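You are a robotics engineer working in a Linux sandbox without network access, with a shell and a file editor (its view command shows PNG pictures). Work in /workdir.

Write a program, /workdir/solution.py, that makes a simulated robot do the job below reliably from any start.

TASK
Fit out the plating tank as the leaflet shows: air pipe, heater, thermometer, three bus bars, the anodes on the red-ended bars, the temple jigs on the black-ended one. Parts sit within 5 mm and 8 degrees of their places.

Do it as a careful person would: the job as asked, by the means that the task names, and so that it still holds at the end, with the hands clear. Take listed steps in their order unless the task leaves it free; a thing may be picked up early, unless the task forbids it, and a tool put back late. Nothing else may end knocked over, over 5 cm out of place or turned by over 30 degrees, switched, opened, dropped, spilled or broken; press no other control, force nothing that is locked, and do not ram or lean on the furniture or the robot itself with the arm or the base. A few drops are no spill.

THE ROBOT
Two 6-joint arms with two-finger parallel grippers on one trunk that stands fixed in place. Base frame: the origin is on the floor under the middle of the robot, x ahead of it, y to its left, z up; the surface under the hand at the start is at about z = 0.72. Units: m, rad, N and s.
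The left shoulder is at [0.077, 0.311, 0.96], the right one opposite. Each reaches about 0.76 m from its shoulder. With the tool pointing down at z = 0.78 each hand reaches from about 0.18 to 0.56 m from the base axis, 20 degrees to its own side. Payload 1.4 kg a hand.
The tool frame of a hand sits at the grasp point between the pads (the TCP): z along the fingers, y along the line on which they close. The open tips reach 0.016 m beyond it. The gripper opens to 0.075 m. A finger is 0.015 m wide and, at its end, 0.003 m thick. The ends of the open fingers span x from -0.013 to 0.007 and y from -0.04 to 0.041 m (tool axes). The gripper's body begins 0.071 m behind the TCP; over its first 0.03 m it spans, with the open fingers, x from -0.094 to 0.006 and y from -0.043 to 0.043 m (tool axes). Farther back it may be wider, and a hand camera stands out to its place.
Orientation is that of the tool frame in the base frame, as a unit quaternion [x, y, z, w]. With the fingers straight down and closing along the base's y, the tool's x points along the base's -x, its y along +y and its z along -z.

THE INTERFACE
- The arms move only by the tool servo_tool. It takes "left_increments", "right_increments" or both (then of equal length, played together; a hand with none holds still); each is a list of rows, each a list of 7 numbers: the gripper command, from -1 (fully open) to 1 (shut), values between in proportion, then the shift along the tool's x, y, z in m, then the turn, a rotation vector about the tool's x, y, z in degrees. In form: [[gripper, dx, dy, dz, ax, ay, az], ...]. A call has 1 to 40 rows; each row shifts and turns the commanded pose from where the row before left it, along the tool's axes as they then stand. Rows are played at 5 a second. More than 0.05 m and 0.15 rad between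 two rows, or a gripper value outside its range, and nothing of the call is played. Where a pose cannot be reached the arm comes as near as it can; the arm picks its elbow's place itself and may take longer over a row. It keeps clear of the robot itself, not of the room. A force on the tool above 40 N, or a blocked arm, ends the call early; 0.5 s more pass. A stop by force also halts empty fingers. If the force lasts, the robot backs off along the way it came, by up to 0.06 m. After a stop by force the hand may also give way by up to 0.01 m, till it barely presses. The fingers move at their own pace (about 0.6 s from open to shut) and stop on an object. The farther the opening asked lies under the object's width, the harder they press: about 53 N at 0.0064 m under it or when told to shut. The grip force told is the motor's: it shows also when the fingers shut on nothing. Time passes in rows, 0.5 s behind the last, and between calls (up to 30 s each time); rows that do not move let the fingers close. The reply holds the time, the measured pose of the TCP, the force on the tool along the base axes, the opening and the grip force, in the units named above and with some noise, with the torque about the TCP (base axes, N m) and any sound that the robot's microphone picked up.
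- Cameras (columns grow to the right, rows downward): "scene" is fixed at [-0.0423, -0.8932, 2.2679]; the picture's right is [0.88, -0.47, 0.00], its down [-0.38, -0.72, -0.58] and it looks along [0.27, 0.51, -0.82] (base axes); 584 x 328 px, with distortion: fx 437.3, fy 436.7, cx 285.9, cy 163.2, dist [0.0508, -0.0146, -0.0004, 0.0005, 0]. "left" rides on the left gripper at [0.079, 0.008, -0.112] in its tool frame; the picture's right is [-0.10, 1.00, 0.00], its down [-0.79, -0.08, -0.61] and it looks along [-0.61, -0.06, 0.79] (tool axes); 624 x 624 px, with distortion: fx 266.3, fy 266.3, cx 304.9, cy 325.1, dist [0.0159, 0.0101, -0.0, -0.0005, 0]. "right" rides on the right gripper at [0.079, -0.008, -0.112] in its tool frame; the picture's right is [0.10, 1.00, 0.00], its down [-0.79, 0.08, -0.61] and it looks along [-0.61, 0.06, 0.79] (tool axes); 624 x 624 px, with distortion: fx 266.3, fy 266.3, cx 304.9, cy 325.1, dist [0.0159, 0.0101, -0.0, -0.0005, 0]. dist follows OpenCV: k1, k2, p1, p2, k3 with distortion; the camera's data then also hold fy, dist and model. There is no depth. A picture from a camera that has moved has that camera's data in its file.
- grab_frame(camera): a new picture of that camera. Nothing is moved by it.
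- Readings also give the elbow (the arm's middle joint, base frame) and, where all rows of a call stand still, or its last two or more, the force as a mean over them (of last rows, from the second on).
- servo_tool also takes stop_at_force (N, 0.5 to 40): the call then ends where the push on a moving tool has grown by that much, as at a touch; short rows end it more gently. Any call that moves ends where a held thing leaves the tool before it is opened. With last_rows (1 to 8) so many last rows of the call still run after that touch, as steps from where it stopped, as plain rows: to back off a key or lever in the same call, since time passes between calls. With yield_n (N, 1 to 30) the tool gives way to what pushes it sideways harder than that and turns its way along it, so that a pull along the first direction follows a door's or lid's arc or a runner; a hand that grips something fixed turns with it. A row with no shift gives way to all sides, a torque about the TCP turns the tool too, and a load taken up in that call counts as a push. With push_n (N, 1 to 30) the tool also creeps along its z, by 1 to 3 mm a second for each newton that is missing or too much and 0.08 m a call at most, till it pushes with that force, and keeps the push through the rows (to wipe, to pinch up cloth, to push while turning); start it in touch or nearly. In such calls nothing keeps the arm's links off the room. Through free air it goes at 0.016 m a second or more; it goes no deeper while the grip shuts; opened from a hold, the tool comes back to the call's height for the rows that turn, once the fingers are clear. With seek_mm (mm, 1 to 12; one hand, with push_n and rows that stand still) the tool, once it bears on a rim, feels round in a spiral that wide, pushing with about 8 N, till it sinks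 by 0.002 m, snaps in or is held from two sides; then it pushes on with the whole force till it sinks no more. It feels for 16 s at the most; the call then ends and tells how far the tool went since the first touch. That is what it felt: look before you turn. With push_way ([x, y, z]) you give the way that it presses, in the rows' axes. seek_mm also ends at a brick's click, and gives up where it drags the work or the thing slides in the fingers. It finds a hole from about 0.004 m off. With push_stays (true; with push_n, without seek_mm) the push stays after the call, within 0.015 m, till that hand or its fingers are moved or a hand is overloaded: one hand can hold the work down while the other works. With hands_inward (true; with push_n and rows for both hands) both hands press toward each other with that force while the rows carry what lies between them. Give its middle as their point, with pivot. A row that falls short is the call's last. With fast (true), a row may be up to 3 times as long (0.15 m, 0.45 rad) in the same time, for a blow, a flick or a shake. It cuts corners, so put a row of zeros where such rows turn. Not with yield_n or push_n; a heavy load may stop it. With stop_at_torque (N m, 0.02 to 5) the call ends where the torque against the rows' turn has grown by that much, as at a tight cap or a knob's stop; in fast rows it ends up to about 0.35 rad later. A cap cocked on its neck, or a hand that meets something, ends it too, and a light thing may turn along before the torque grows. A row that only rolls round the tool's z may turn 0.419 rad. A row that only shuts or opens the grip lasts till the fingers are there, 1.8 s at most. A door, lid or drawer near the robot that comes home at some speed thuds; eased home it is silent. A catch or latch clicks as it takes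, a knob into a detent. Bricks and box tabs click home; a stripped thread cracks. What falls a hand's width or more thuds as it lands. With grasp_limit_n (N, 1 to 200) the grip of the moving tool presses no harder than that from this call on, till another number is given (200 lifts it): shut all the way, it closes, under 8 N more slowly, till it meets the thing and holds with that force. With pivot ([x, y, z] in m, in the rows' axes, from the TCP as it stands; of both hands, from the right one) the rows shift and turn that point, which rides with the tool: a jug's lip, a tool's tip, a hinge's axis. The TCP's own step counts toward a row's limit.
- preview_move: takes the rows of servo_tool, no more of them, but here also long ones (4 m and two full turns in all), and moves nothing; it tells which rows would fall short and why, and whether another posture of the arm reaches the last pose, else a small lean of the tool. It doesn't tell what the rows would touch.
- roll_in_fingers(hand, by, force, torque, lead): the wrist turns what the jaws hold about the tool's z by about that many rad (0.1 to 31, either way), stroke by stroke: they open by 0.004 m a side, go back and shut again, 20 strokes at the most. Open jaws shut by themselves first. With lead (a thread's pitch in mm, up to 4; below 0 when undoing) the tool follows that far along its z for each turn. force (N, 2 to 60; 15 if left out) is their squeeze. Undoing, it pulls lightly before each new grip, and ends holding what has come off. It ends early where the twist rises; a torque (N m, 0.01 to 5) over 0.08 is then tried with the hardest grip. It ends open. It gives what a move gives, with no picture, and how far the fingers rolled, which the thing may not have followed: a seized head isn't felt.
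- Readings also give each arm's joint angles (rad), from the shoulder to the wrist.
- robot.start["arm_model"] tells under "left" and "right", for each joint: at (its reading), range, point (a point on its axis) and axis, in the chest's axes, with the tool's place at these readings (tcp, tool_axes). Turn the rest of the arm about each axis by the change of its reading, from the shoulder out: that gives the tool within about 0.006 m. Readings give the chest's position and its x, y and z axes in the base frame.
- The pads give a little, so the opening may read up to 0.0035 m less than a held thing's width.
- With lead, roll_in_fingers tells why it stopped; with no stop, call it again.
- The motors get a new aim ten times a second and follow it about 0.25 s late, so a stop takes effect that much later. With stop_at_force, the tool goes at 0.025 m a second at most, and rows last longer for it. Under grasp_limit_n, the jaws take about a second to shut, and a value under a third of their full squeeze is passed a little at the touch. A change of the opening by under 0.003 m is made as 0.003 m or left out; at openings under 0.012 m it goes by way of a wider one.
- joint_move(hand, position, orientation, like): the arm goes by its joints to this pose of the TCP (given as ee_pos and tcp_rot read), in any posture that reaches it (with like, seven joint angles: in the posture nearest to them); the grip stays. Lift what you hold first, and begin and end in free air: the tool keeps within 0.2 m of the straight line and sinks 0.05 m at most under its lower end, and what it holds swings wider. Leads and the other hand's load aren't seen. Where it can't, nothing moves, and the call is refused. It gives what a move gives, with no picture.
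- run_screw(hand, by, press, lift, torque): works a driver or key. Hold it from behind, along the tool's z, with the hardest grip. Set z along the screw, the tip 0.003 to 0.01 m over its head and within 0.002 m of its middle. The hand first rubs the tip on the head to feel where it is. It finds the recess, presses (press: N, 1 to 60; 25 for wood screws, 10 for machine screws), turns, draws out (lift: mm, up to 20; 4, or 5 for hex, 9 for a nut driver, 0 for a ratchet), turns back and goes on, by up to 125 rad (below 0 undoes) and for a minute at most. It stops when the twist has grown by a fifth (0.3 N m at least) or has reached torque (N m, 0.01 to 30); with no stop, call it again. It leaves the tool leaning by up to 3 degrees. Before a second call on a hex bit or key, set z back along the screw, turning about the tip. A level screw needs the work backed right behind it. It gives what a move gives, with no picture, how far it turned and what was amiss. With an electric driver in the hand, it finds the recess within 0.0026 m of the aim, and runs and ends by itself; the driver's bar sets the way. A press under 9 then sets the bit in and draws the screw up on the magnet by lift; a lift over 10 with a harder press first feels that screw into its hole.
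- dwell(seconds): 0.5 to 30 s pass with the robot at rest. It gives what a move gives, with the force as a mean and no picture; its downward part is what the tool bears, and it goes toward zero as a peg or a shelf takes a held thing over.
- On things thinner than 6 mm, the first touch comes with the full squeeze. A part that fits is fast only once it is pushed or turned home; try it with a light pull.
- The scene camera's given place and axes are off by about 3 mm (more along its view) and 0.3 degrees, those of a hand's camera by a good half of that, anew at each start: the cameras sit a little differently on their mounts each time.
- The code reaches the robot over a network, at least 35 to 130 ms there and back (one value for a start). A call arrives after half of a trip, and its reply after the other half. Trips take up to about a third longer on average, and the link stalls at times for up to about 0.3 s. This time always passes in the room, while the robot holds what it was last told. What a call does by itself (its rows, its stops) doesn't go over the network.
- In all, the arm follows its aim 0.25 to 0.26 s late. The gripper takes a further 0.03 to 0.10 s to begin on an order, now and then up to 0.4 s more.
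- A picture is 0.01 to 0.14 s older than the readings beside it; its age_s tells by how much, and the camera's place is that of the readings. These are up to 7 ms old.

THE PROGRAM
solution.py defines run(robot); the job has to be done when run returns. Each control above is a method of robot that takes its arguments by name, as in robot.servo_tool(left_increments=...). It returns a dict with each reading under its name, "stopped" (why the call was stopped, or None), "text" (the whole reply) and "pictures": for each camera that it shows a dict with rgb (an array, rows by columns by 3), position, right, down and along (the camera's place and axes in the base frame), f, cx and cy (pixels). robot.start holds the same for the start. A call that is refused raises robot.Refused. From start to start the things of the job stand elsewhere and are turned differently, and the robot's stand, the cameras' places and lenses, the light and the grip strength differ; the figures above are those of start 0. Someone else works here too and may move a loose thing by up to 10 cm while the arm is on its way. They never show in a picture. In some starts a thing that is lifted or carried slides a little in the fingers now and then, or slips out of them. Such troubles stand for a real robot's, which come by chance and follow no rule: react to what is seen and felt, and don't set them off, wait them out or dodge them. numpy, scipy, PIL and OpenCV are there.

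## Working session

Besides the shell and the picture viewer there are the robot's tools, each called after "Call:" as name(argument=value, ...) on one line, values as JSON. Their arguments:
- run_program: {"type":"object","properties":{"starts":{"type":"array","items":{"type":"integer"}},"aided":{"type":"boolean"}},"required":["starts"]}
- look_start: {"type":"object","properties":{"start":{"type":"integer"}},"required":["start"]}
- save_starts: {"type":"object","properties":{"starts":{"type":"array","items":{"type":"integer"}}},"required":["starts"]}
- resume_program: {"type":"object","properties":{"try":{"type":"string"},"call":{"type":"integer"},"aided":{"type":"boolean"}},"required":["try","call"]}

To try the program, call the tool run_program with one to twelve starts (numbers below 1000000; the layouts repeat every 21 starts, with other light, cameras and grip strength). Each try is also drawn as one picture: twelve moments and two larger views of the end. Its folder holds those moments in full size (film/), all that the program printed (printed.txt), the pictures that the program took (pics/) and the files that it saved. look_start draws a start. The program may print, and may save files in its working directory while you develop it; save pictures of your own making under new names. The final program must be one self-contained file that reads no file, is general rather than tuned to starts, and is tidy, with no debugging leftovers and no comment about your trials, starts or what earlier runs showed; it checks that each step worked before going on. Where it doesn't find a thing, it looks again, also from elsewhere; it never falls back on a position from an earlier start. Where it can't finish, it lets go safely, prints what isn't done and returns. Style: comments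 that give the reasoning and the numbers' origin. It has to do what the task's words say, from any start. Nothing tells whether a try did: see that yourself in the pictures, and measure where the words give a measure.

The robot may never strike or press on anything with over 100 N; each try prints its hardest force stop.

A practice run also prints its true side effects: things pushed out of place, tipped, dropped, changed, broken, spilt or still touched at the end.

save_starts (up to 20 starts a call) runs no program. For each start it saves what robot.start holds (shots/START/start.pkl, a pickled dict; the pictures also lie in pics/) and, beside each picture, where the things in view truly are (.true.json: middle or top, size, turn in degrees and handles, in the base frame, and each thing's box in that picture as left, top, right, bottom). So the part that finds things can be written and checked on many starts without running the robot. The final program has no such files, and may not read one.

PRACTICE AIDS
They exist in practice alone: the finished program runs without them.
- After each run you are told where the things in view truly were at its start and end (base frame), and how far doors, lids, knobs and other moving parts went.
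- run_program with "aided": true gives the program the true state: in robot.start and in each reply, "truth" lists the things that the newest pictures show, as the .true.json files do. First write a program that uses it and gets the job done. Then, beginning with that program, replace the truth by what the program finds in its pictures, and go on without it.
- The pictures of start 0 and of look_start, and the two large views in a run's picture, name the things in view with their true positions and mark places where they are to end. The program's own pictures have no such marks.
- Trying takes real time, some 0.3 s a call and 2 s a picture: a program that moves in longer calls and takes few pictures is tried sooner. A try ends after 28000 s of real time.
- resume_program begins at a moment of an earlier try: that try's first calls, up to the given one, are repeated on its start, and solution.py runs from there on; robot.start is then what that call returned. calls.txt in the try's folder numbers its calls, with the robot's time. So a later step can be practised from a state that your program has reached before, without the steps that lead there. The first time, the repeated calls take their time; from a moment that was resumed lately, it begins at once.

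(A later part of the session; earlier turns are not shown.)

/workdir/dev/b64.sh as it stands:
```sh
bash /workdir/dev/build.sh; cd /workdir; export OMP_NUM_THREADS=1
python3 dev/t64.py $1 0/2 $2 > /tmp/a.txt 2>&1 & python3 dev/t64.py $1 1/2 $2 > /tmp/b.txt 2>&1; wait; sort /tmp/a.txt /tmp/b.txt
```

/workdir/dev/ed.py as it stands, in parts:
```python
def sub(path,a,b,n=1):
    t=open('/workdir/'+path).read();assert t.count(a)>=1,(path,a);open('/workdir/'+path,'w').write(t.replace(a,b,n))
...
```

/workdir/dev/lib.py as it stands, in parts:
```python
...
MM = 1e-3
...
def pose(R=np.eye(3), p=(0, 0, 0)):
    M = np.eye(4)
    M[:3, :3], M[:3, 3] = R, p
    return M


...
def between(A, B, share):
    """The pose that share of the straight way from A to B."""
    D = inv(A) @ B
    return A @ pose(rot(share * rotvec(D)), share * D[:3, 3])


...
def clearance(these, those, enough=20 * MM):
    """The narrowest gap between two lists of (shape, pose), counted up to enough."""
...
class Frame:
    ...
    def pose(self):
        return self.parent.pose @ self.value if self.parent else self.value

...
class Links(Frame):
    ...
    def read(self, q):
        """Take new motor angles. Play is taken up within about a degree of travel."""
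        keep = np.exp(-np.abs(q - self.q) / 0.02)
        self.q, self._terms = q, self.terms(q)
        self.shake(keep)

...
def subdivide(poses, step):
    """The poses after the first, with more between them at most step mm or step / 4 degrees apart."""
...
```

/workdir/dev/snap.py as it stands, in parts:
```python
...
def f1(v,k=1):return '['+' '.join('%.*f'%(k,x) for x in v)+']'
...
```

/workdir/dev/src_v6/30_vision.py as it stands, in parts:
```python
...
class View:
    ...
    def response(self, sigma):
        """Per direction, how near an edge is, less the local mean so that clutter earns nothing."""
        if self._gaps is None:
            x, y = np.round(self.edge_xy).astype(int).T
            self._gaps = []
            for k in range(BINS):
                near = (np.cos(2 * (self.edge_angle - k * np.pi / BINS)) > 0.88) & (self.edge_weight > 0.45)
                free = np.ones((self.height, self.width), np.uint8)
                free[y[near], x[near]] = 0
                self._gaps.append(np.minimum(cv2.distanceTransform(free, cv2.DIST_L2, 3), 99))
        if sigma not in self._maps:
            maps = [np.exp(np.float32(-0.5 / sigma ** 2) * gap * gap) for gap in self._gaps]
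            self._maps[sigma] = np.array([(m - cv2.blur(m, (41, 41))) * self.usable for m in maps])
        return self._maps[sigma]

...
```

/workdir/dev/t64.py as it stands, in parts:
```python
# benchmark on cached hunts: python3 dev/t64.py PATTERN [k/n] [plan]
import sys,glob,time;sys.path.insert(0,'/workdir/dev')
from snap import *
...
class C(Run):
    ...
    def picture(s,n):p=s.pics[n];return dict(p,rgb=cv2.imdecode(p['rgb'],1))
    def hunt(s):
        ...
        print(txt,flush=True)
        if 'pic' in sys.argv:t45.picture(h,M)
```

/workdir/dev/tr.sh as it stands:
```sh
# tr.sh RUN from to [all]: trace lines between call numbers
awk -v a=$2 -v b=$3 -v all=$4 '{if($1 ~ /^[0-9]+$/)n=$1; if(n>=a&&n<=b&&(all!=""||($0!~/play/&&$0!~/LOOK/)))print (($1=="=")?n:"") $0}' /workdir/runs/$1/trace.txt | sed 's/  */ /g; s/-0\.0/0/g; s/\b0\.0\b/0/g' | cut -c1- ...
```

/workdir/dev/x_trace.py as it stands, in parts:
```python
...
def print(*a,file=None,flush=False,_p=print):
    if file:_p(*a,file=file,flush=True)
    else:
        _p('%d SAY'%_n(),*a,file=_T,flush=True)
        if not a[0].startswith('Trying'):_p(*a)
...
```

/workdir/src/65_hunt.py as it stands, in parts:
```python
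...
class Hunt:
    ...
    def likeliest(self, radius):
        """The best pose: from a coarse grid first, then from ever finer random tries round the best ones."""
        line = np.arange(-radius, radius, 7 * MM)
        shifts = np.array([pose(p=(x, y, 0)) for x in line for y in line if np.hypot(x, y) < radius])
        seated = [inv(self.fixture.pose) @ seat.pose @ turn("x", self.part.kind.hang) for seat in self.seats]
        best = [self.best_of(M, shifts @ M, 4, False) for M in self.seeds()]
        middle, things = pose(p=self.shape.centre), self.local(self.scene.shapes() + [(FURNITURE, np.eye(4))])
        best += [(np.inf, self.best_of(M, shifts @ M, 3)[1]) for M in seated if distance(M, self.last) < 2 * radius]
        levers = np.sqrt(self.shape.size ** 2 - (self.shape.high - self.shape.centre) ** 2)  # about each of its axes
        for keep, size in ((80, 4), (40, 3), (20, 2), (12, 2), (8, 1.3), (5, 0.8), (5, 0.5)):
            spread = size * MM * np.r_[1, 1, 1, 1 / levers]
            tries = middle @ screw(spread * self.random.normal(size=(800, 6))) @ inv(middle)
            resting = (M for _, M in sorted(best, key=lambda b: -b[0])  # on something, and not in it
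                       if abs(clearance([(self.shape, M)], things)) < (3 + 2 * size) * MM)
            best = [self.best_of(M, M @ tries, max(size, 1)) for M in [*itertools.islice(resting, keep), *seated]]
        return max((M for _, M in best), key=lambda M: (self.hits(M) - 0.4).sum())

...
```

```bash
cd /workdir; cat src/10_geometry.py src/20_models.py src/40_linkage.py
```

```text
import collections
import contextlib
import functools
import itertools

import cv2
import numpy as np
from scipy.linalg import block_diag
from scipy.spatial import ConvexHull, cKDTree
from scipy.spatial.transform import Rotation

MM = 1e-3
TABLE = 0.72


# ---------------------------------------------------------------- rigid poses

def pose(R=np.eye(3), p=(0, 0, 0)):
    M = np.eye(4)
    M[:3, :3], M[:3, 3] = R, p
    return M


def shift(x=0.0, y=0.0, z=0.0):
    """A pure shift, in millimetres."""
    return pose(p=np.array([x, y, z]) * MM)


def rot(vector):
    return cv2.Rodrigues(np.asarray(vector, float))[0]


def rotvec(R):
    return Rotation.from_matrix(R[:3, :3]).as_rotvec()


def turn(axis, degrees):
    """A pure turn about 'x', 'y' or 'z'."""
    return pose(rot(np.eye(3)["xyz".index(axis)] * np.radians(degrees)))


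def inv(M):
    return pose(M[:3, :3].T, -M[:3, :3].T @ M[:3, 3])


def apply(M, points):
    return np.asarray(points) @ M[:3, :3].T + M[:3, 3]


def unit(v):
    return v / np.maximum(np.linalg.norm(v, axis=-1, keepdims=True), 1e-12)


def screw(x):
    """The pose reached by the small motion x = (shift, turn); for one motion or many."""
    v, w = x[..., :3], x[..., 3:]
    M = np.zeros(x.shape[:-1] + (4, 4))
    M[..., :3, :3], M[..., 3, 3] = Rotation.from_rotvec(w).as_matrix(), 1
    M[..., :3, 3] = v + np.cross(w, v / 2 + np.cross(w, v) / 6)
    return M


def adjoint(M):
    """The matrix that takes a small motion from M's own frame to the frame outside."""
    A = np.kron(np.eye(2), M[:3, :3])
    A[:3, 3:] = np.cross(M[:3, 3], M[:3, :3].T).T
    return A


def between(A, B, share):
    """The pose that share of the straight way from A to B."""
    D = inv(A) @ B
    return A @ pose(rot(share * rotvec(D)), share * D[:3, 3])


def slack(x, y, z, about_x, about_y, about_z):
    """Standard deviations of a pose, given in mm and degrees."""
    return np.r_[np.array([x, y, z]) * MM, np.radians([about_x, about_y, about_z])]


def angle_between(A, B):
    return np.degrees(np.linalg.norm(rotvec(A[:3, :3].T @ B[:3, :3])))


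def distance(A, B):
    return np.linalg.norm(A[:3, 3] - B[:3, 3])


def yaw_of(M):
    return np.degrees(np.arctan2(M[1, 0], M[0, 0]))


def on_table(x, y, yaw):
    return pose(p=(x, y, TABLE)) @ turn("z", yaw)


# --------------------------------------------------------------------- shapes

class Solid:
    """The convex hull of some points (mm), with sample points along its edges.

    A sample is (point, tangent, radius, two face normals). Its radius is zero on a
    crease; on a cylinder it is the signed way from the axis out to the outline."""

    def __init__(self, points, creases=True):
        self.corners = np.array(points, float) * MM
        planes = ConvexHull(self.corners).equations
        first = [i for i, p in enumerate(planes) if (planes[:i, :3] @ p[:3] < 1 - 1e-7).all()]
        self.planes = planes[first]
        self.samples = []
        if creases:
            on = np.abs(self.corners @ self.planes[:, :3].T + self.planes[:, 3]) < 1e-7
            for i, j in itertools.combinations(range(len(on)), 2):
                faces = self.planes[on[i] & on[j], :3]
                if len(faces) == 2:
                    self.samples += line(points[i], points[j], 0, *faces)


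def line(a, b, radius=0, n1=(0, 0, 0), n2=(0, 0, 0), step=2.5):
    a, b = np.array(a, float), np.array(b, float)
    count = max(1, int(np.linalg.norm(b - a) / step + 0.37))
    return [np.r_[(a + (b - a) * (k + 0.5) / count) * MM, unit(b - a), radius * MM, n1, n2]
            for k in range(count)]


def spokes(axis, count):
    e1 = unit(np.cross(axis, np.eye(3)[np.argmin(np.abs(axis) + [0, 0.01, 0.02])]))
    t = np.arange(count)[:, None] * 2 * np.pi / count
    return np.cos(t) * e1 + np.sin(t) * np.cross(axis, e1)


def circle(centre, radius, axis=(0, 0, 1)):
    return [np.r_[(np.array(centre) + radius * e) * MM, np.cross(axis, e), np.zeros(7)]
            for e in spokes(np.array(axis, float), max(10, int(2.6 * radius + 0.37)))]


def ball(centre, radius):
    """Outline samples of a sphere: from any side, some of them make up its lower half."""
    return [np.r_[np.array(centre) * MM, unit(e + [0, 0, rise]), radius * MM, np.zeros(6)]
            for rise in (-0.8, 0, 0.8) for e in spokes(np.array([0, 0, 1.0]), 6)]


def box(x, y, z, creases=True):
    return Solid(list(itertools.product(x, y, z)), creases)


def prism(x, outline, creases=True):
    """An outline in (y, z), drawn out from x[0] to x[1]."""
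    return Solid([(a, y, z) for a in x for y, z in outline], creases)


def rod(a, b, radius, rims=""):
    a, b = np.array(a, float), np.array(b, float)
    axis = unit(b - a)
    solid = Solid([end + radius * e for end in (a, b) for e in spokes(axis, 10)], False)
    solid.samples = line(a, b, radius) + line(a, b, -radius)
    if "a" in rims:
        solid.samples += circle(a, radius, -axis)
    if "b" in rims:
        solid.samples += circle(b, radius, axis)
    return solid


class Shape:
    """A union of solids, plus marks (edge samples that belong to no solid), less upright holes (x, y, radius)."""

    def __init__(self, solids, marks=(), holes=()):
        self.solids, self.holes = solids, np.array(holes) * MM
        self.planes = np.tile([0, 0, 1.0, -1e3], (len(solids), 12, 1))
        for row, solid in zip(self.planes, solids):
            row[:len(solid.planes)] = solid.planes
        self.centres = np.array([s.corners.mean(0) for s in solids])
        self.radii = np.array([np.linalg.norm(s.corners - c, axis=1).max()
                               for s, c in zip(solids, self.centres)])
        self.corners = np.vstack([s.corners for s in solids])
        samples = np.array([x for s in solids for x in s.samples] + list(marks)).reshape(-1, 13)
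        # A seam between two flush solids is no edge. Of the four quadrants round
        # a true edge, one (convex) or three (concave) are filled.
        p, n1, n2 = samples[:, :3], samples[:, 7:10], samples[:, 10:]
        a, b = unit(n1 - n2), unit(n1 + n2)
        side1 = unit(n1 - n2 * (n1 * n2).sum(1, keepdims=True)) - 0.3 * n2
        side2 = unit(n2 - n1 * (n1 * n2).sum(1, keepdims=True)) - 0.3 * n1
        filled = sum((self.depth(p + 0.2 * MM * d) < 0).astype(int) for d in (side1, side2, b))
        self.samples = samples[(filled % 2 == 0) | ~a.any(1), :7]
        self.probes = np.vstack([samples[::2, [0, 1, 2, 6]], np.c_[self.corners, 0 * self.corners[:, 0]]])
        self.low, self.high = self.corners.min(0), self.corners.max(0)
        self.centre, self.size = (self.low + self.high) / 2, np.linalg.norm(self.high - self.low) / 2

    def depth(self, points):
        """A lower bound of each point's distance from the shape; below zero inside."""
        planes = self.planes.transpose(1, 0, 2).reshape(-1, 4)
        d = planes[:, :3] @ points.T + planes[:, 3:]
        d = d.reshape(12, len(self.solids), len(points)).max(0).min(0)
        for x, y, radius in self.holes:
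            d = np.maximum(d, radius - np.hypot(points[:, 0] - x, points[:, 1] - y))
        return d

    def hides(self, eye, points, grow=-0.25 * MM):
        """Which of the points this shape hides from the eye (all in its own frame)."""
        rays, to = points - eye, self.centres - eye
        t = np.clip(rays @ to.T / (rays * rays).sum(1, keepdims=True), 0, 1)
        miss = (to * to).sum(1) - 2 * t * (rays @ to.T) + t * t * (rays * rays).sum(1, keepdims=True)
        i, s = np.nonzero(miss < (self.radii + abs(grow)) ** 2)
        slope = np.einsum("nfk,nk->nf", self.planes[s, :, :3], rays[i])
        t = -(self.planes[..., :3] @ eye + self.planes[..., 3] - grow)[s] / np.where(slope == 0, 1e-12, slope)
        enter = np.where(slope < 0, t, 0).max(1)
        leave = np.where(slope >= 0, t, 1).min(1)
        hidden = np.zeros(len(points), bool)
        hidden[i[np.maximum(enter, 0) < np.minimum(leave, 1)]] = True
        return hidden


def clearance(these, those, enough=20 * MM):
    """The narrowest gap between two lists of (shape, pose), counted up to enough."""
    least = enough
    for (a, A), (b, B) in itertools.product(these, those):
        if np.linalg.norm(apply(A, a.centre) - apply(B, b.centre)) > a.size + b.size + least:
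            continue
        for probe, solid, M in ((a, b, inv(B) @ A), (b, a, inv(A) @ B)):
            points, radius = apply(M, probe.probes[:, :3]), np.abs(probe.probes[:, 3])
            near = np.maximum(solid.low - points, points - solid.high).max(1) < least + radius
            if near.any():
                least = min(least, (solid.depth(points[near]) - radius[near]).min())
    return least
# --------------------------------------------------------- models of the things
#
# All sizes are in mm. They were measured by fitting these very models to hand-camera
# pictures from many sides, and are good to about 0.3 mm. In every thing's own frame x
# runs along its long side to the robot's right, y away from the robot and z up.

def both(low, high):
    """A range and its mirror image."""
    return (low, high), (-low, -high)


def tank_shape():
    """Walls with three chamfered notches at each end, two sockets, six studs on the floor."""
    solids, holes = [box((-125, 125), (-75, 75), (0, 7.8))], [(-111, 26, 6.7), (111, 26, 3.4)]
    for s in (-1, 1):
        end = (s * 125, s * 133)
        solids += [box((-125, 125), (s * 75, s * 83), (0, 118)), box(end, (-83, 83), (0, 110)),
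                   box((s * 99, s * 125), (15, 36.8), (102, 118))]
        for t in (-1, 1):
            for outline in ([(3.6, 110), (3.6, 116), (5.6, 118), (42.4, 118), (44.4, 116), (44.4, 110)],
                            [(51.6, 110), (51.6, 116), (53.6, 118), (83, 118), (83, 110)]):
                solids.append(prism(end, [(t * y, z) for y, z in outline]))
        stud = [(0, 7.8), (0, 12.8), (3.5, 17.7), (7, 17.7), (7, 7.8)]
        solids += [prism((x - 6, x + 6), [(s * (30.3 + a), z) for a, z in stud]) for x in (-50, 50)]
        solids.append(Solid([(s * (86.2 + a), y, z) for y in (-8, 8) for a, z in stud]))
    return Shape(solids, [mark for x, y, radius in holes for mark in circle((x, y, 118), radius)], holes)


def stand_shape(half_length):
    """Two rails, as thick as a bus bar, on four posts."""
    post = half_length - 7.5
    solids = [box((-half_length, half_length), (-59.7, 59.7), (0, 11.5))]
    for y in (-35, 35):
        solids.append(box((-post, post), (y - 3, y + 3), (102.4, 117.5)))
        solids += [box(x, (y - 7.7, y + 7.7), (11.5, 119.7)) for x in both(post, half_length - 0.2)]
    return Shape(solids)


def holder_shape():
    solids = [box((-54.8, 54.8), (-29.8, 29.8), (0, 11.6)), box((-47.3, 47.3), (-15.8, 15.8), (82.1, 103.7))]
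    solids += [box(x, (-15.8, 15.8), (11.6, 103.7)) for x in both(47.3, 54.8)]
    return Shape(solids, holes=[(-25, 0, 6.7), (25, 0, 3.4)])


def rest_shape():
    solids = [box((-104, 104), (-43.7, 43.7), (0, 4.6))]
    for x in both(96, 104):
        solids.append(box(x, (-43.7, 43.7), (4.6, 12.3)))
        solids += [box(x, y, (12.3, 17.9)) for y in both(5.4, 24.6) + both(35.4, 43.7)]
    return Shape(solids)


def hook(strap):
    """Tab, bridge, strap and chamfered lip. The origin is where the bridge rests on a bar."""
    x = (-8.9, 8.9)
    return [box(x, (-2.8, 2.8), (3, 27.8)), box(x, (-6.9, 6.9), (0, 3)), box(x, (4, 6.9), (-strap, 0)),
            prism(x, [(-4, 0), (-6.9, 0), (-6.9, -13.6), (-4, -8.8)])]


def upright(low, high, radius, rims="", x=0, y=0):
    return rod((x, y, low), (x, y, high), radius, rims)


def pipe_shape():
    """A flat loop, its origin under the middle, and a riser with a collar."""
    runs = [(-80, 24, 80, 24), (-108, -24, 80, -24), (-80, -24, -80, 24), (80, -24, 80, 24)]
    riser = [(5.1, 118.8, 4.9, ""), (118.8, 142, 7.9, "ab"), (142, 154.3, 3.5, "b")]
    return Shape([rod((a, b, 5.1), (c, d, 5.1), 4.9) for a, b, c, d in runs]
                 + [upright(*piece, x=-108, y=-24) for piece in riser])


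def bar_shape(hook_place=None):
    """A flat bar with end caps. Two white rings, 25 mm apart, mark each hook's place."""
    solids = [box((-136, 136), (-2.9, 2.9), (-7.7, 7.7))]
    solids += [box(x, (-5.6, 5.6), (-9.3, 9.3)) for x in both(136, 159.3)]
    ring, marks = [(-3.1, -7.7), (-3.1, 7.9), (3.1, 7.9), (3.1, -7.7)], []
    for s, edge in itertools.product((-1, 1), (-13.5, -11.5, 11.5, 13.5) if hook_place else ()):
        for a, b, step in zip(ring, ring[1:], (4, 1, 4)):
            marks += line((s * hook_place + edge, *a), (s * hook_place + edge, *b), step=step)
    return Shape(solids, marks)


def finger_shape(s):
    """A wedge with a straight edge on the camera's side, and its slide. The pad stands out to y = 0."""
    tip, middle, root = ([(x, s * y, z) for x in (back, 6) for y in (1.2, thick)]
                         for z, back, thick in ((16, -5, 3), (-30, -33, 12), (-62, -62, 23)))
    return Shape([Solid(tip + middle), Solid(middle + root),
                  box((-92, 8), (-s * 35, s * 23), (-74, -66)), box((-92, 8), (s * 1.2, s * 23), (-66, -61))])


TANK = tank_shape()
ANODE_STAND = stand_shape(82)
JIG_STAND = stand_shape(74)
HOLDER = holder_shape()
BAR_REST = rest_shape()
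PIPE = pipe_shape()
HEATER = Shape([upright(0, 29.6, 11.9, "ab"), upright(29.6, 36, 6.9, "b"), upright(-80, 0, 5.9)],
               ball((0, 0, -80), 5.9))
THERMOMETER = Shape([upright(0, 14, 7.8, "a"), upright(14, 27.8, 13.3, "ab"), upright(-83.3, 0, 2.7)],
                    ball((0, 0, -83.3), 2.7))
BAR, RED_BAR, BLACK_BAR = bar_shape(), bar_shape(50), bar_shape(60)
ANODE = Shape(hook(46) + [box((-24.8, 24.8), (6.9, 11.9), (-93.8, -24))])
JIG = Shape(hook(93.6) + [box((-52, 52), (6.9, 8.9), (z - 2, z + 2)) for z in (-40, -56, -72, -88)])

# The hand, in the tool frame: fingers, body with motor and wrist, camera on its stick.
FINGERS = finger_shape(1), finger_shape(-1)
PALM = Shape([box((-94, 9), (-44, 44), (-90, -71)), rod((-44, 0, -90), (-44, 0, -200), 31)])
CAMERA = Shape([rod((-15, 0, -125), (79, 0, -118), 12), box((66, 99), (-21, 21), (-135, -104))])
LIMB = Shape([rod((-20, 0, 0), (280, 0, 0), 38)])  # upper arm or forearm

# The furniture, in the base frame: the table, the leaflet on its bench at the back, and
# the shelf that carries the robot's arms.
FURNITURE = Shape([box((280, 950), (-750, 600), (680, 720)), box((685, 950), (-320, 180), (720, 845)),
                   Solid([(x, y, z) for y in (-290, 150) for x, z in ((690, 840), (950, 840), (885, 1110))]),
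                   box((-50, 165), (-430, 430), (850, 895))])


def hand_shapes(tool, opening):
    return [(PALM, tool), (FINGERS[0], tool @ shift(y=opening / 2)), (FINGERS[1], tool @ shift(y=-opening / 2))]


def hand_at(point, azimuth, tilt):
    """The tool at a point (mm), its fingers leaning from straight down toward the azimuth.

    The fingers close level, and the camera is on the side that they point away from."""
    return shift(*point) @ turn("z", azimuth) @ turn("y", 180 - tilt)
# ----------------------------------------------------------------- kinematics

def tool_pose(reading, side):
    return pose(Rotation.from_quat(reading[side + "_tcp_rot"]).as_matrix(), reading[side + "_ee_pos"])


class Linkage:
    """One arm in closed form. Its angles are azimuth, three pitches (down is positive),
    wrist yaw and roll; all are zero with the arm stretched out straight ahead."""

    AXES = "zyyyzx"
    JOINTS = [0, 1, 3, 4, 5, 6]  # the third of the seven listed joints is rigid
    TOOL_AXES = np.array([[0, 0, 1.0], [0, 1, 0], [-1, 0, 0]])

    def __init__(self, start, side):
        model = {key: np.array(value) for key, value in start["arm_model"][side].items()}
        chest = np.array(start["chest position"])
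        point, axis = model["point"][self.JOINTS] + chest, unit(model["axis"][self.JOINTS])
        tool = pose(Rotation.from_matrix(model["tool_axes"].T).as_matrix(), model["tcp"] + chest)
        wrist = point[5] + axis[5] * ((point[4] - point[5]) @ axis[5])
        self.base = np.r_[point[0, :2], point[1, 2]]
        self.lengths = np.linalg.norm(np.diff([self.base, *point[1:4], wrist], axis=0), axis=1)
        self.wrist = apply(inv(tool), wrist)
        self.at_start = self.angles(tool)
        self.signs = np.sign((self.chain(self.at_start)[2] * axis).sum(1))
        self.zero = model["at"][self.JOINTS] - self.signs * self.at_start
        self.limits = np.sort((model["range"][self.JOINTS].T - self.zero) * self.signs, axis=0)

    def chain(self, q):
        """The tool's pose, and a point on each joint's axis with its direction."""
        R, p, points, axes = np.eye(3), self.base, [], []
        for angle, name, length in zip(q, self.AXES, [*self.lengths, 0, 0]):
            k = "xyz".index(name)
            points.append(p)
            axes.append(R[:, k])
            R = R @ rot(np.eye(3)[k] * angle)
            p = p + length * R[:, 0]
        R = R @ self.TOOL_AXES
        return pose(R, p - R @ self.wrist), np.array(points), np.array(axes)

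    def tool(self, q):
        return self.chain(q)[0]

    def jacobian(self, q):
        """Shift and turn of the tool, in base axes, for each joint."""
        tool, points, axes = self.chain(q)
        return np.vstack([np.cross(axes, tool[:3, 3] - points).T, axes.T])

    def solve(self, tools):
        """Elbow-up angles for one pose or many, and the length left before the arm is straight."""
        offset, upper, fore, link = self.lengths
        R = tools[..., :3, :3]
        x, y, z = np.moveaxis(tools[..., :3, 3] + R @ self.wrist - self.base, -1, 0)
        azimuth = np.arctan2(y, x)
        c, s = np.cos(azimuth), np.sin(azimuth)
        along = R[..., 2]
        out, across = along[..., 0] * c + along[..., 1] * s, along[..., 1] * c - along[..., 0] * s
        pitch, yaw = np.arctan2(-along[..., 2], out), np.arcsin(across.clip(-1, 1))
        yaw_axis = np.stack([np.sin(pitch) * c, np.sin(pitch) * s, np.cos(pitch)], -1)
        roll = np.arctan2((R[..., 1] * yaw_axis).sum(-1), -(R[..., 0] * yaw_axis).sum(-1))
        r, z = np.hypot(x, y) - offset - link * np.cos(pitch), z + link * np.sin(pitch)
        span = np.hypot(r, z)
        elbow = np.arccos(((span ** 2 - upper ** 2 - fore ** 2) / (2 * upper * fore)).clip(-1, 1))
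        shoulder = -np.arctan2(z, r) - np.arctan2(fore * np.sin(elbow), upper + fore * np.cos(elbow))
        return np.stack([azimuth, shoulder, elbow, pitch - shoulder - elbow, yaw, roll], -1), upper + fore - span

    def angles(self, tools):
        return self.solve(tools)[0]

    def readings(self, q):
        """The seven joint readings that belong to these angles."""
        return np.insert(self.zero + self.signs * q, 2, 0.0)
```

```bash
cd /workdir; cat dev/ed.py; cat dev/build.sh; python3 - <<'E'
import sys;sys.path.insert(0,'dev')
s=open('dev/t64.py').read()
s=s.replace("import sys,glob,time;","import sys,glob,time,gc;")
s=s.replace("        if 'pic' in sys.argv:t45.picture(h,M)\n","        if 'pic' in sys.argv:t45.picture(h,M)\n        del h.likeliest;del c,j,step,h,p;gc.collect()\n")
open('dev/t64.py','w').write(s)
s=open('src/30_vision.py').read()
s=s.replace("""            self._maps[sigma] = np.array([(m - cv2.blur(m, (41, 41))) * self.usable for m in maps])
""","""            self._maps = dict([*self._maps.items()][-2:])  # they are large: keep the latest few
            self._maps[sigma] = np.array([(m - cv2.blur(m, (41, 41))) * self.usable for m in maps])
""")
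open('src/30_vision.py','w').write(s)
E
ls hunts | wc -l; cat dev/t45.py | head -40
```

```text
def sub(path,a,b,n=1):
    t=open('/workdir/'+path).read();assert t.count(a)>=1,(path,a);open('/workdir/'+path,'w').write(t.replace(a,b,n))
def cut(path,a,b,new):
    t=open('/workdir/'+path).read();i=t.index(a);j=t.index(b,i) if b else len(t);open('/workdir/'+path,'w').write(t[:i]+new+t[j:])
cd /workdir; python3 - "$@" <<'P'
import glob,sys
parts=[open(f).read().strip('\n') for f in sorted(glob.glob('src/*.py'))]
open('dev/lib.py','w').write('\n\n\n'.join(parts)+'\n')
extra=[open(f).read() for f in sys.argv[1:] if f!='final']
if sys.argv[1:]: open('solution.py','w').write('\n\n\n'.join(parts+extra)+'\n')
P
34
# offline hunts: python3 dev/t45.py RUN [n...]
import sys,time,re;sys.path.insert(0,'/workdir/dev')
from snap import *
def hunts(name):
    L=open('/workdir/runs/%s/trace.txt'%name).read().split('\n');out=[]
    for i,l in enumerate(L):
        m=re.match(r'(\d+) HUNT (\d+)',l)
        if m:
            looks=[];fell=''
            for k in L[i+1:]:
                if re.match(r'\d+ (FOUND|FELL|GONE|SAY|PICK|HUNT|END)',k):
                    fell=next((x for x in L[L.index(k,i):][:2] if ' FELL ' in x),'');break
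                q=re.match(r'\s+(\d+) LOOK',k)
                if q:looks.append(int(q[1]))
            out.append((int(m[1]),int(m[2]),looks,fell))
    return out
def build(R,idx,looks):
    hunt=None;T=[]
    for n in looks:
        j,arm=R.at(n);part=j.belief.frames[idx]
        if j.scene.pipe.home is None:j.scene.pipe.home=Seat(j.scene.table,0,0,0,on_table(.1,-.4,-90))
        step=[s for s in j.steps() if s.part is part][0]
        if hunt is None:hunt=Hunt(j.scene,part,[step.seat,*j.free_seats(step)])
        j.scene.anchor(j.view,arm.camera,(None,None));hunt.add(j.view,arm.camera);T+=R.truth(n)
    known=[apply(t.pose,t.shape.centre) for t in j.scene.things if t.located and t.name==part.name and t is not part]
    T=[t for t in T if part.name in t['name'] and 'stand' not in t['name'] and 'holder' not in t['name'] and all(np.linalg.norm(k-t['centre'])>.008 for k in known)]
    return j,step,hunt,T
def picture(hunt,M,path='/workdir/v/a.png'):
    ims=[]
    for view,others in hunt.views:
        s=2;im=cv2.resize((255*(view.rgb[...,::-1]/255)**.6).astype(np.uint8),None,fx=s,fy=s,interpolation=cv2.INTER_CUBIC)
        smp=view.visible([(hunt.shape,M)],others)
        if len(smp):
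            _,xy,n=view.outline(smp)
            for p,h in zip(xy,view.hits(smp)):cv2.circle(im,tuple(np.round(((p+.5)*s-.5)*16).astype(int)),14,(0,255,0) if h>.4 else (0,0,255),-1,cv2.LINE_AA,4)
        c=(view.project(apply(M,[hunt.shape.centre]))[0]*s).astype(int).clip(220,1248-220)
        ims.append(np.ascontiguousarray(im[c[1]-220:c[1]+220,c[0]-220:c[0]+220][::-1,::-1]))
    sheet(path,ims,3)
if __name__=='__main__':
  for name in sys.argv[1].split(','):
```

```bash
cd /workdir; python3 - <<'E'
import sys;sys.path.insert(0,'dev')
from ed import *
sub('src/65_hunt.py',"""                       if abs(clearance([(self.shape, M)], things)) < (3 + 2 * size) * MM)""","""                       if M[2, 2] > -0.35 and abs(clearance([(self.shape, M)], things)) < (3 + 2 * size) * MM)""")
E
time bash dev/b64.sh 030_ plan; free -m
```

```text
                                                                                      ~~~~~~~~^^^^^^^^^^
                     for A, B in ways])
           ~~~~~~~~~~~^^^^^^
    direct = transfer(part, step.seat, part)
    gaps = np.array([[clearance([(part.shape, P)], obstacles, 3 * MM) for P in [A] + subdivide([A, B], 6)]
    if 'plan' in sys.argv and h.search(.1,SEEN) and not p.sits_in(step.seat):txt+=' '+describe(j,p,step)
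    if not self.escape(part)[1]:
    pl=j.plan(step);g=pl.grip
  File "/workdir/dev/lib.py", line 1513, in escape
  File "/workdir/dev/lib.py", line 1536, in transfer
  File "/workdir/dev/lib.py", line 1853, in plan
  File "/workdir/dev/t64.py", line 20, in describe
  File "/workdir/dev/t64.py", line 35, in <module>
030_42_0315 bus bar v6 sup 0.85/1592 11s tilt 68 true 65 err [1 -0 -0] ok PLAN astray r th70 L-10 S0 c9 
030_42_0515 bus bar v6 sup 0.65/2182 12s tilt 38 true 40 err [1 0 -0] ok PLAN astray r th50 L0 S0 c7 
030_42_0621 bus bar v6 sup 0.68/932 13s tilt 69 true 64 err [1 0 1] ok PLAN astray r th70 L-12 S0 c14 
030_42_0754 bus bar v6 sup 0.86/740 12s tilt 24 true 24 err [0 1 -1] ok PLAN astray r th0 L0 S0 c7 via
030_42_0816 bus bar v6 sup 0.46/888 13s tilt 26 true 90 err [-6 -5 7] BAD NO PLAN
030_42_0954 bus bar v6 sup 0.82/1598 12s tilt 67 true 64 err [1 1 0] ok PLAN astray r th50 L-16 S0 c13 
030_45_0343 bus bar v6 sup 0.71/1447 12s tilt 89 true 90 err [0 1 -0] ok NO PLAN
030_45_0501 bus bar v6 sup 0.83/1239 12s tilt 37 true 39 err [0 0 -0] ok PLAN astray l th50 L0 S0 c6 
030_49_0313 bus bar v6 sup 0.79/1529 13s tilt 1 true 0 err [-0 0 0] ok PLAN r th0 L30 S0 c7 
030_49_0370 bus bar v3 sup 0.83/657 6s tilt 1 true 0 err [-0 0 -0] ok PLAN r th0 L30 S0 c7 
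030_49_0416 bus bar v6 sup 0.80/1492 12s tilt 0 true 0 err [0 0 1] ok PLAN r th0 L30 S0 c7 
030_49_0585 bus bar v6 sup 0.77/895 13s tilt 1 true 0 err [0 -0 0] ok PLAN r th0 L18 S0 c5 
030_49_0647 bus bar v6 sup 0.73/885 12s tilt 0 true 0 err [0 0 -1] ok PLAN r th0 L18 S0 c4 
030_49_0789 bus bar v6 sup 0.76/886 12s tilt 1 true 0 err [-0 0 -0] ok PLAN r th0 L18 S0 c5 
030_49_0927 bus bar v6 sup 0.79/1380 13s tilt 0 true 0 err [-0 1 0] ok PLAN r th0 L8 S0 c2 
030_49_0985 bus bar v6 sup 0.82/1536 14s tilt 37 true 38 err [0 -0 -0] ok PLAN astray r th0 L0 S0 c8 
030_49_1043 bus bar v6 sup 0.79/1330 14s tilt 64 true 59 err [-0 0 -0] ok PLAN astray l th0 L0 S0 c5 via
030_52_0308 bus bar v6 sup 0.69/1467 13s tilt 39 true 40 err [1 1 -1] ok PLAN astray r th50 L0 S0 c5 
030_52_0374 bus bar v6 sup 0.72/1512 13s tilt 68 true 62 err [1 1 1] ok PLAN astray r th60 L0 S0 c6 
030_52_0447 bus bar v6 sup 0.70/1523 14s tilt 69 true 64 err [1 -0 1] ok PLAN astray r th60 L0 S0 c6 
030_52_0621 bus bar v6 sup 0.48/1713 13s tilt 109 true 90 err [-277 16 -115] BAD NO PLAN
030_52_0698 bus bar v6 sup 0.43/1670 12s tilt 46 true 90 err [-273 -1 -116] BAD
030_57_0312 bus bar v6 sup 0.74/1748 13s tilt 39 true 42 err [1 2 -0] ok PLAN astray r th50 L0 S0 c7 
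030_57_0386 bus bar v6 sup 0.82/1902 13s tilt 85 true 90 err [-0 1 1] ok NO PLAN
030_57_0652 bus bar v6 sup 0.73/944 13s tilt 1 true 0 err [1 1 0] ok PLAN r th0 L4 S0 c3 
030_57_0710 bus bar v6 sup 0.71/908 12s tilt 2 true 0 err [1 1 1] ok PLAN r th0 L4 S0 c3 
030_57_1260 bus bar v6 sup 0.85/1723 13s tilt 89 true 90 err [-0 2 1] ok NO PLAN
030_97_0409 bus bar v6 sup 0.71/1610 13s tilt 73 true 68 err [1 1 0] ok PLAN astray r th80 L-18 S0 c13 
030_97_0664 bus bar v6 sup 0.73/921 12s tilt 2 true 0 err [1 1 1] ok PLAN r th0 L2 S0 c3 
030_97_0858 bus bar v6 sup 0.74/1908 12s tilt 64 true 59 err [1 1 1] ok NO PLAN
Traceback (most recent call last):
ValueError: setting an array element with a sequence. The requested array has an inhomogeneous shape after 1 dimensions. The detected shape was (14,) + inhomogeneous part.
               total        used        free      shared  buff/cache   available
Mem:            3984         359        3373          13         500        3625
Swap:              0           0           0
real	4m20.692s
user	7m45.248s
sys	0m4.497s
```

```bash
cd /workdir; python3 - <<'E'
import sys;sys.path.insert(0,'dev')
from ed import *
sub('src/70_planner.py',"""        gaps = np.array([[clearance([(part.shape, P)], obstacles, 3 * MM) for P in [A] + subdivide([A, B], 6)]
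                         for A, B in ways])""","""        gaps = np.array([[clearance([(part.shape, between(A, B, share))], obstacles, 3 * MM)
                          for share in np.linspace(0, 1, int(rise / (6 * MM)) + 2)] for A, B in ways])""")
E
bash dev/build.sh; cat > /tmp/q.py <<'E'
import sys;sys.path.insert(0,'/workdir/dev')
from t64 import *
for f in ['030_start52_0621','030_start52_0698','030_start42_0816']:
    c=C(glob.glob('/workdir/hunts/%s*'%f)[0]);j,step,h=c.hunt()
    print(f,'spot',f1(h.spot/MM,0),'fix',h.fixture.name,f1(h.fixture.pose[:3,3]/MM,0),[ (f1(t['centre']/MM,0),t['tilt']) for t in c.d['T']][:2], [f1(s.pose[:3,3]/MM,0) for s in h.seats])
    del c,j,step,h;gc.collect()
E
python3 /tmp/q.py; grep -nE "SAY|FIND|FOUND|FELL|DROP" runs/030_start52/trace.txt | cut -c1-200
```

```text
305:303 DROP bus bar n303 row 0/40 from[2 -3 45]
308:306 SAY Trying again: the bus bar has fallen out of the hand.
312:308 FIND far red bar
326:329 FOUND bus bar [1.4 9.4 3.0][-0.2 1.1 0.0]
327:330 FELL bus bar n303 row 0/40 from[2 -3 45] -> [1 6 -0] yaw 0 tilt 40 z 0.740 found err [-5 1 -3] tilt 1
351:352 SAY Trying again: the bus bar has slid in the fingers.
368:367 DROP bus bar n367 row 0/27 from[1 -1 134]
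371:370 SAY Trying again: the bus bar has fallen out of the hand.
377:374 FIND far red bar
391:395 FOUND bus bar [-7.5 72.9 15.8][5.8 -144.2 -104.9]
392:396 FELL bus bar n367 row 0/27 from[1 -1 134] -> [3 5 0] yaw 0 tilt 62 z 0.740 found err [-286 27 -114] tilt 108
393:396 SAY Trying again: no hand reaches with the bus bar.
394:396 FIND tank
398:399 FIND far red bar
406:409 FOUND bus bar [4.5 6.8 -7.1][-5.6 0.9 -0.1]
441:442 DROP bus bar n442 row 2/40 from[4 -4 44]
444:445 SAY Trying again: the bus bar has fallen out of the hand.
448:447 FIND far red bar
462:468 FOUND bus bar [-4.2 73.1 16.0][-106.7 -4.9 3.7]
463:469 FELL bus bar n442 row 2/40 from[4 -4 44] -> [4 4 0] yaw 0 tilt 64 z 0.740 found err [-286 30 -114] tilt 107
464:469 SAY Trying again: no hand reaches with the bus bar.
465:469 FIND tank
469:472 FIND far red bar
477:482 FOUND bus bar [-6.2 72.9 16.5][-5.3 101.1 -143.8]
482:486 SAY Trying again: the bus bar has been moved.
483:486 SAY Trying again: no hand reaches with the bus bar.
484:486 FIND tank
488:490 FIND far red bar
495:499 FOUND bus bar [20.7 75.6 16.0][-4.4 101.5 -143.7]
500:503 SAY Trying again: the bus bar has been moved.
501:503 SAY Trying again: no hand reaches with the bus bar.
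502:503 FIND tank
506:507 FIND far red bar
513:516 FOUND bus bar [4.2 0.0 -2.0][0.4 0.8 -0.2]
530:532 SAY Trying again: something is in the fingers' way.
568:568 SAY Trying again: the bus bar has been moved.
619:615 DROP bus bar n615 row 0/40 from[2 -3 44]
622:619 SAY Trying again: the bus bar has fallen out of the hand.
626:621 FIND black bar
640:642 FOUND bus bar [-78.1 -0.3 1.6][-3.9 -2.0 -0.3]
641:643 FELL bus bar n615 row 0/40 from[2 -3 44] -> [1 0 3] yaw 0 tilt 2 z 0.743 found err [2 -0 1] tilt 4
693:692 DROP bus bar n692 row 1/36 from[3 5 124]
696:695 SAY Trying again: the bus bar has fallen out of the hand.
701:698 FIND black bar
715:719 FOUND bus bar [-30.8 117.8 17.0][70.1 1.5 3.9]
716:720 FELL bus bar n692 row 1/36 from[3 5 124] -> [4 12 3] yaw -1 tilt 50 z 0.743 found err [-347 5 -112] tilt 70
722:725 SAY Trying again: the bus bar has been moved.
727:728 SAY Trying again: the bus bar is not where it was.
729:728 FIND black bar
766:771 SAY Trying again: the fingers did not close on the bus bar.
788:791 SAY Trying again: the bus bar has been moved.
806:807 SAY Trying again: the bus bar has been moved.
847:846 SAY Trying again: the fingers did not close on the bus bar.
880:877 SAY Trying again: the bus bar has been moved.
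920:915 SAY Trying again: the fingers did not close on the bus bar.
961:954 SAY Trying again: the fingers did not close on the bus bar.
1003:994 SAY Trying again: the fingers did not close on the bus bar.
1040:1029 SAY Trying again: the fingers did not close on the bus bar.
1060:1047 SAY Trying again: the bus bar has been moved.
1085:1070 SAY Trying again: the fingers did not close on the bus bar.
1118:1101 SAY Trying again: the bus bar has been moved.
1136:1117 SAY Not done: far red bar, black bar, near red bar, far right anode, far left anode, near right anode, near left anode, right jig, left jig.
1139:1118 SAY worst 325.0 mm; moved plati 0/0, heate 0/0, jig s 0/0; calls 1118Traceback (most recent call last):
  File "/tmp/q.py", line 5, in <module>
    print(f,'spot',f1(h.spot/MM,0),'fix',h.fixture.name,f1(h.fixture.pose[:3,3]/MM,0),[ (f1(t['centre']/MM,0),t['tilt']) for t in c.d['T']][:2], [f1(s.pose[:3,3]/MM,0) for s in h.seats])
                                                                                            ~~~~~~~~~~~^~~
TypeError: unsupported operand type(s) for /: 'list' and 'float'
```

```bash
cd /workdir; sed -i "s/t\['centre'\]\/MM/np.array(t['centre'])\/MM/" /tmp/q.py; python3 /tmp/q.py; bash dev/tr.sh 030_start52 612 775 | cut -c1-220
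```

```text
030_start52_0621 spot [566 -97 899] fix tank [566 -101 720] [('[366 -72 740]', 54), ('[338 -73 743]', 2)] ['[566 -101 838]', '[333 -151 740]']
030_start52_0698 spot [569 -96 897] fix tank [566 -101 720] [('[366 -72 740]', 57), ('[339 -76 743]', 50)] ['[566 -101 838]', '[334 -124 740]']
030_start42_0816 spot [538 -44 903] fix tank [540 -46 720] [('[340 -53 741]', 90), ('[394 -47 740]', 34)] ['[540 -46 838]', '[336 -48 740]']
615 = bus bar 0.73 grip[-1.1 0 0.1][-0.2 0 -0.2] true[1.1 0 -0.5] tilt 1
615 PUT bus bar tank u 0 v 0 lean 8
615 DROP bus bar n615 row 0/40 from[2 -3 44]
619 SAY Trying again: the bus bar has fallen out of the hand.
621 HUNT 19
621 FIND black bar
642 FOUND bus bar [-78.1 -0.3 1.6][-3.9 -2.0 -0.3]
643 FELL bus bar n615 row 0/40 from[2 -3 44] -> [1 0 3] yaw 0 tilt 2 z 0.743 found err [2 -0 1] tilt 4
643 PICK bus bar right az 180 tilt 30 lean 8 w 5.8 skew 0
647 = bus bar 0.89 grip[5.7 -14.8 181.3][-0.1 -0.8 0.9] true[1.8 0.4 1.2] tilt 2
650 = bus bar 0.80 grip[4.3 -6.3 36.0][-0.6 -0.1 1.0] true[1.9 -0.8 -0.2] tilt 2
660 = bus bar 0.63 grip[0.2 0.1 0.3][0.3 0.4 -0.3] true[1.9 -1.0 -0.2] tilt 2
668 = bus bar 0.74 grip[0.7 -0.1 -1.0][-1.1 -0.2 0.2] true[1.7 0.2 -0.3] tilt 4
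692 = bus bar 0.71 grip[0.1 -0.1 -0.7][-0.9 0.4 0] true[2.2 0.7 -1.1] tilt 5
692 PUT bus bar tank u 0 v 0 lean 8
692 DROP bus bar n692 row 1/36 from[3 5 124]
695 SAY Trying again: the bus bar has fallen out of the hand.
698 HUNT 19
698 FIND black bar
719 FOUND bus bar [-30.8 117.8 17.0][70.1 1.5 3.9]
720 FELL bus bar n692 row 1/36 from[3 5 124] -> [4 12 3] yaw -1 tilt 50 z 0.743 found err [-347 5 -112] tilt 70
720 PICK bus bar right az 180 tilt 20 lean 2 w 5.8 skew 0
725 = bus bar 0.59 grip[3.2 67.7 15.8][-8.4 2.3 0] true[-280.6 3.0 -112.4] tilt 90
725 SAY Trying again: the bus bar has been moved.
725 PICK bus bar right az 180 tilt 20 lean 2 w 5.8 skew 0
728 = bus bar 0.00 UNSEEN grip[-31.0 115.6 86.3][77.8 -0.8 4.0] true[-160.8 23.5 -96.8] tilt 90
728 SAY Trying again: the bus bar is not where it was.
728 HUNT 19
728 FIND black bar
750 GONE black bar: the bus bar is not to be seen
750 PICK bus bar right az 180 tilt 25 lean 0 w 5.8 skew 0
754 = bus bar 0.46 grip[12.2 -4.7 189.2][-0.4 3.4 0.1] true[-2.3 55.5 2.0] tilt 57
757 = bus bar 0.47 grip[15.4 -3.9 28.4][1.1 5.2 0.7] true[-2.1 48.4 -7.5] tilt 57
767 = bus bar 0.49 grip[0.8 -3.2 -0.5][-0.3 -0.2 -0.5] true[-2.1 48.7 -8.0] tilt 67
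771 SAY Trying again: the fingers did not close on the bus bar.
```

```bash
cd /workdir; cat dev/x_drop2.py dev/x_bars.py; sed -n 610,625p runs/030_start52/calls.txt | cut -c1-250
```

```text
import sys
class _D:at=None;count=collections.Counter();rng=None;mode=None;arm=None;info=None;known=[]
def _take(sc,r,arm,part,plan):
    _D.at=None
    if part.name in _D.mode and _D.count[part]<_D.mode[part.name]:
        lo,hi={'air pipe':(5,50),'heater':(16,50),'thermometer':(16,50),'bus bar':(5,42),'anode':(8,56),'jig':(8,60)}[part.name]
        _D.at=_D.clock+_D.rng.uniform(lo,hi);_D.arm=arm
_wrap(Scene,'take',_take)
def _leave(sc,*a):_D.at=None
_wrap(Scene,'leave',before=_leave)
_get=Recorder.__getattr__
def _getattr(s,name):
    f=_get(s,name)
    def call(**k):
        arm=_D.arm
        if name=='servo_tool' and _D.at and arm.held and arm.grip==1 and arm.side+'_increments' in k:
            rows=[list(r) for r in k[arm.side+'_increments']];i=max(0,int((_D.at-_D.clock)/0.2))
            if i<len(rows)+3 and (len(rows)<36 or i<30):
                i=min(i,len(rows)-1);p=arm.held
                while len(rows)<i+5:rows.append([1.,0,0,0,0,0,0])
                for r in rows[i:i+2]:r[0]=1-(p.kind.width+7)/37.5
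                k=dict(k);k[arm.side+'_increments']=rows;_D.at=None;_D.count[p]+=1
                ref=_S.seat if _S.seat and (len(rows)<7 or i>len(rows)/2) else p.seat
                _D.info=(p,'%s n%d row %d/%d %s%s'%(p.name,s.n,i,len(rows),'to' if ref is _S.seat else 'from',_f((inv(ref.pose)@p.pose)[:3,3]/MM,0)),ref.pose)
                _log('%d DROP %s'%(s.n,_D.info[1]))
        r=f(**k);_D.clock=r.get('clock',getattr(_D,'clock',0))
        return r
    return call
Recorder.__getattr__=_getattr
_find=Job.find_part
def _seen(s,r,*a):_D.seen=getattr(_D,'seen',[])+list(s.left.robot.last.get('truth',[]))
_wrap(Job,'look',_seen)
def _fp(s,step):
    _D.seen=[];_log('%d HUNT %d'%(_n(),s.belief.frames.index(step.part)))
    try:_find(s,step)
    finally:
        if _D.info and _D.info[0] is step.part:
            p,txt,ref=_D.info;_D.info=None
            T=_D.seen+s.left.robot.grab_frame(camera='scene').get('truth',[])
            known=[apply(t.pose,t.shape.centre) for t in s.scene.things if t.located and t.name==p.name and t is not p]+_D.known
            T=[t for t in T if p.name in t['name'] and 'stand' not in t['name'] and 'holder' not in t['name'] and all(np.linalg.norm(k-t['centre'])>.008 for k in known)]
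            c=apply(ref,p.shape.centre);t=min(T,key=lambda t:np.linalg.norm(c-t['centre'])) if T else None
            if t and p.lost:_D.known=_D.known+[np.array(t['centre'])]
            _log('%d FELL'%_n(),txt,'->',t and _f(ref[:3,:3].T@(t['centre']-c)/MM,0)+' yaw %d tilt %d z %.3f'%(t['yaw']-yaw_of(ref),t['tilt'],t['centre'][2]),
                 'LOST' if p.lost else 'found err '+(_f((t['centre']-apply(p.pose,p.shape.centre))/MM,0) if t else '?')+' tilt %.0f'%np.degrees(np.arccos(p.pose[2,2].clip(-1,1))))
Job.find_part=_fp
_install=Job.install
def _inst(s,step):
    if getattr(step.part,'gone',False):return
    try:_install(s,step)
    except Stuck as e:
        _log('%d GONE %s: %s'%(_n(),step.name,e));step.part.gone=True
        if s.busy.held:s.let_go(s.busy)
        step.part.lost=step.part.lost or not 'over' in str(e)
        if step.part.name=='bus bar' and 'anode' in _D.mode:raise
Job.install=_inst
def _fit(s):
    st=s.left.robot.start;seed=int(abs(st['right_ee_pos'][0])*1e5)+int(st['pictures']['left']['f']*100)
    _D.rng=np.random.default_rng(seed);_D.mode=_MODE
    s.survey();steps=s.steps()
    for step in steps[:_LAST]:s.install(step)
Job.fit_out=_fit
_MODE={'bus bar':3};_LAST=6
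def _take2(sc,r,arm,part,plan):
    if _D.at:_D.at=None;_D.armed=True
_wrap(Scene,'take',_take2)
def _lower(s,plan,passed):
    if getattr(_D,'armed',False):_D.armed=False;_D.at=_D.clock+_D.rng.uniform(0.01,0.6)
_wrap(Job,'lower',before=_lower)
610 1203.1 s servo_tool
611 1204.1 s servo_tool
612 1205.1 s servo_tool
613 1206.1 s servo_tool
614 1207.2 s dwell
615 1207.2 s grab_frame
616 1220.9 s servo_tool
617 1222.9 s servo_tool
618 1224.0 s dwell
619 1224.0 s grab_frame
620 1227.1 s servo_tool
621 1228.0 s servo_tool
622 1231.0 s servo_tool
623 1232.0 s dwell
624 1232.1 s grab_frame
625 1240.9 s servo_tool
```

```bash
cd /workdir; bash dev/tr.sh 030_start57 700 960 | cut -c1-220
```

```text
704 = bus bar 0.71 grip[1.0 -0.1 0.6][0.2 0.3 0.1] true[0.6 1.4 -0.2] tilt 1
704 PUT bus bar tank u 0 v 0 lean 4
704 DROP bus bar n704 row 1/40 from[3 -2 44]
708 SAY Trying again: the bus bar has fallen out of the hand.
710 HUNT 19
710 FIND black bar
731 FOUND bus bar [1.2 -0.1 -1.1][-0.3 0 0.1]
732 FELL bus bar n704 row 1/40 from[3 -2 44] -> [0 1 -0] yaw 0 tilt 0 z 0.740 found err [1 1 1] tilt 0
732 PICK bus bar right az 180 tilt 34 lean 4 w 5.8 skew 0
736 = bus bar 0.88 grip[1.0 -3.4 186.4][-0.6 0.3 0.6] true[0.9 1.1 0.6] tilt 0
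739 = bus bar 0.80 grip[-3.7 -3.8 40.0][0.9 0.2 0.8] true[0.9 1.6 0.2] tilt 0
749 = bus bar 0.68 grip[-0.7 -1.5 0.2][-1.0 0.6 0.1] true[0.7 1.8 -0.2] tilt 0
753 = bus bar 0.77 grip[1.3 0 -0.5][0.1 0.2 -0.1] true[0.8 2.2 -0.7] tilt 0
761 = bus bar 0.75 grip[1.8 0 -0.3][0.3 0.1 0] true[0.7 1.6 -0.9] tilt 1
761 PUT bus bar tank u 0 v 0 lean 4
761 DROP bus bar n761 row 2/40 from[3 -2 45]
765 SAY Trying again: the bus bar has fallen out of the hand.
767 HUNT 19
767 FIND black bar
788 FOUND bus bar [4.3 13.2 2.0][-0.4 -2.2 2.7]
789 FELL bus bar n761 row 2/40 from[3 -2 45] -> [2 9 4] yaw 2 tilt 39 z 0.744 found err [-4 2 2] tilt 2
789 SAY Trying again: no hand reaches with the bus bar.
789 FIND tank
792 HUNT 19
792 FIND black bar
811 FOUND bus bar [4.6 8.2 3.7][-45.2 -2.1 1.8]
811 SAY Trying again: no hand reaches with the bus bar.
811 FIND bar rest
822 HUNT 19
822 FIND black bar
842 FOUND bus bar [4.5 8.4 3.2][-32.0 -2.4 2.0]
842 PICK bus bar left az 90 tilt 70 lean -10 w 16.5 skew 0
845 = bus bar 0.86 grip[5.0 -108.9 152.9][2.5 0.3 -0.5] true[1.1 1.8 0.4] tilt 39
848 = bus bar 0.86 grip[-3.0 -29.0 32.7][-0.3 0.4 -0.7] true[1.0 1.7 0.2] tilt 39
861 = bus bar 0.78 grip[0.4 0.6 1.6][0.3 -0.6 -0.7] true[1.1 1.7 0.1] tilt 39
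869 = bus bar 0.77 grip[0.1 -0.8 0.3][0.7 0.1 -0.3] true[0.6 0 0.7] tilt 40
894 = bus bar 0.74 grip[0 -0.8 0.2][1.2 0.2 0.2] true[1.2 -0.6 -0.3] tilt 42
894 PUT bus bar tank u 0 v 0 lean -10
897 = bus bar 0.76 seat[-0.3 -8.4 57.2][-12.2 0.7 -1.0] sd[0.3 0.4 0.3] grip[0.1 -0.4 0.1][1.6 0.1 0] true[1.0 -0.9 -0.9] tilt 17
904 = bus bar 0.76 seat[0.4 -1.5 43.7][-11.0 0.2 -0.4] sd[0.2 0.4 0.2] grip[0.1 -0.3 0][1.8 0 -0.1] true[1.2 -1.0 -0.5] tilt 16
911 = bus bar 0.81 seat[-1.0 0.6 22.8][-10.9 0.3 -0.4] sd[0.2 0.3 0.2] grip[0.1 -0.4 0.1][2.0 0.1 0] true[0.9 -1.0 -0.6] tilt 15
916 = bus bar 0.80 seat[0 1.6 15.6][-10.7 0.2 -0.5] sd[0.2 0.3 0.2] grip[0.1 -0.4 0.1][2.2 0.1 0] true[1.1 -0.8 -0.4] tilt 15
921 = bus bar 0.80 seat[0.5 2.7 10.1][-10.5 0.3 -0.6] sd[0.2 0.3 0.2] grip[0.1 -0.4 0.1][2.3 0.1 0] true[1.1 -0.2 -0.9] tilt 15
927 = bus bar 0.74 seat[-0.8 0.9 2.6][-10.0 0.9 0.4] sd[0.2 0.3 0.2] grip[0.1 -0.5 0.1][2.4 0.1 0.1] true[0.6 -0.7 -0.4] tilt 15
948 SAY Trying again: the bus bar is held up on its way in.
948 PUT bus bar tank u 0 v 0 lean -20
951 = bus bar 0.51 seat[0.1 -9.2 57.2][-21.6 0.8 -0.6] sd[0.3 0.4 0.2] grip[-0.3 -0.5 0][2.4 -0.1 -0.3] true[1.9 -0.7 -1.0] tilt 37
959 = bus bar 0.54 seat[-0.1 -2.6 42.3][-21.5 0.2 -0.4] sd[0.2 0.3 0.2] grip[-0.4 -0.6 0][2.5 0 -0.3] true[1.3 0.3 -1.1] tilt 37
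```

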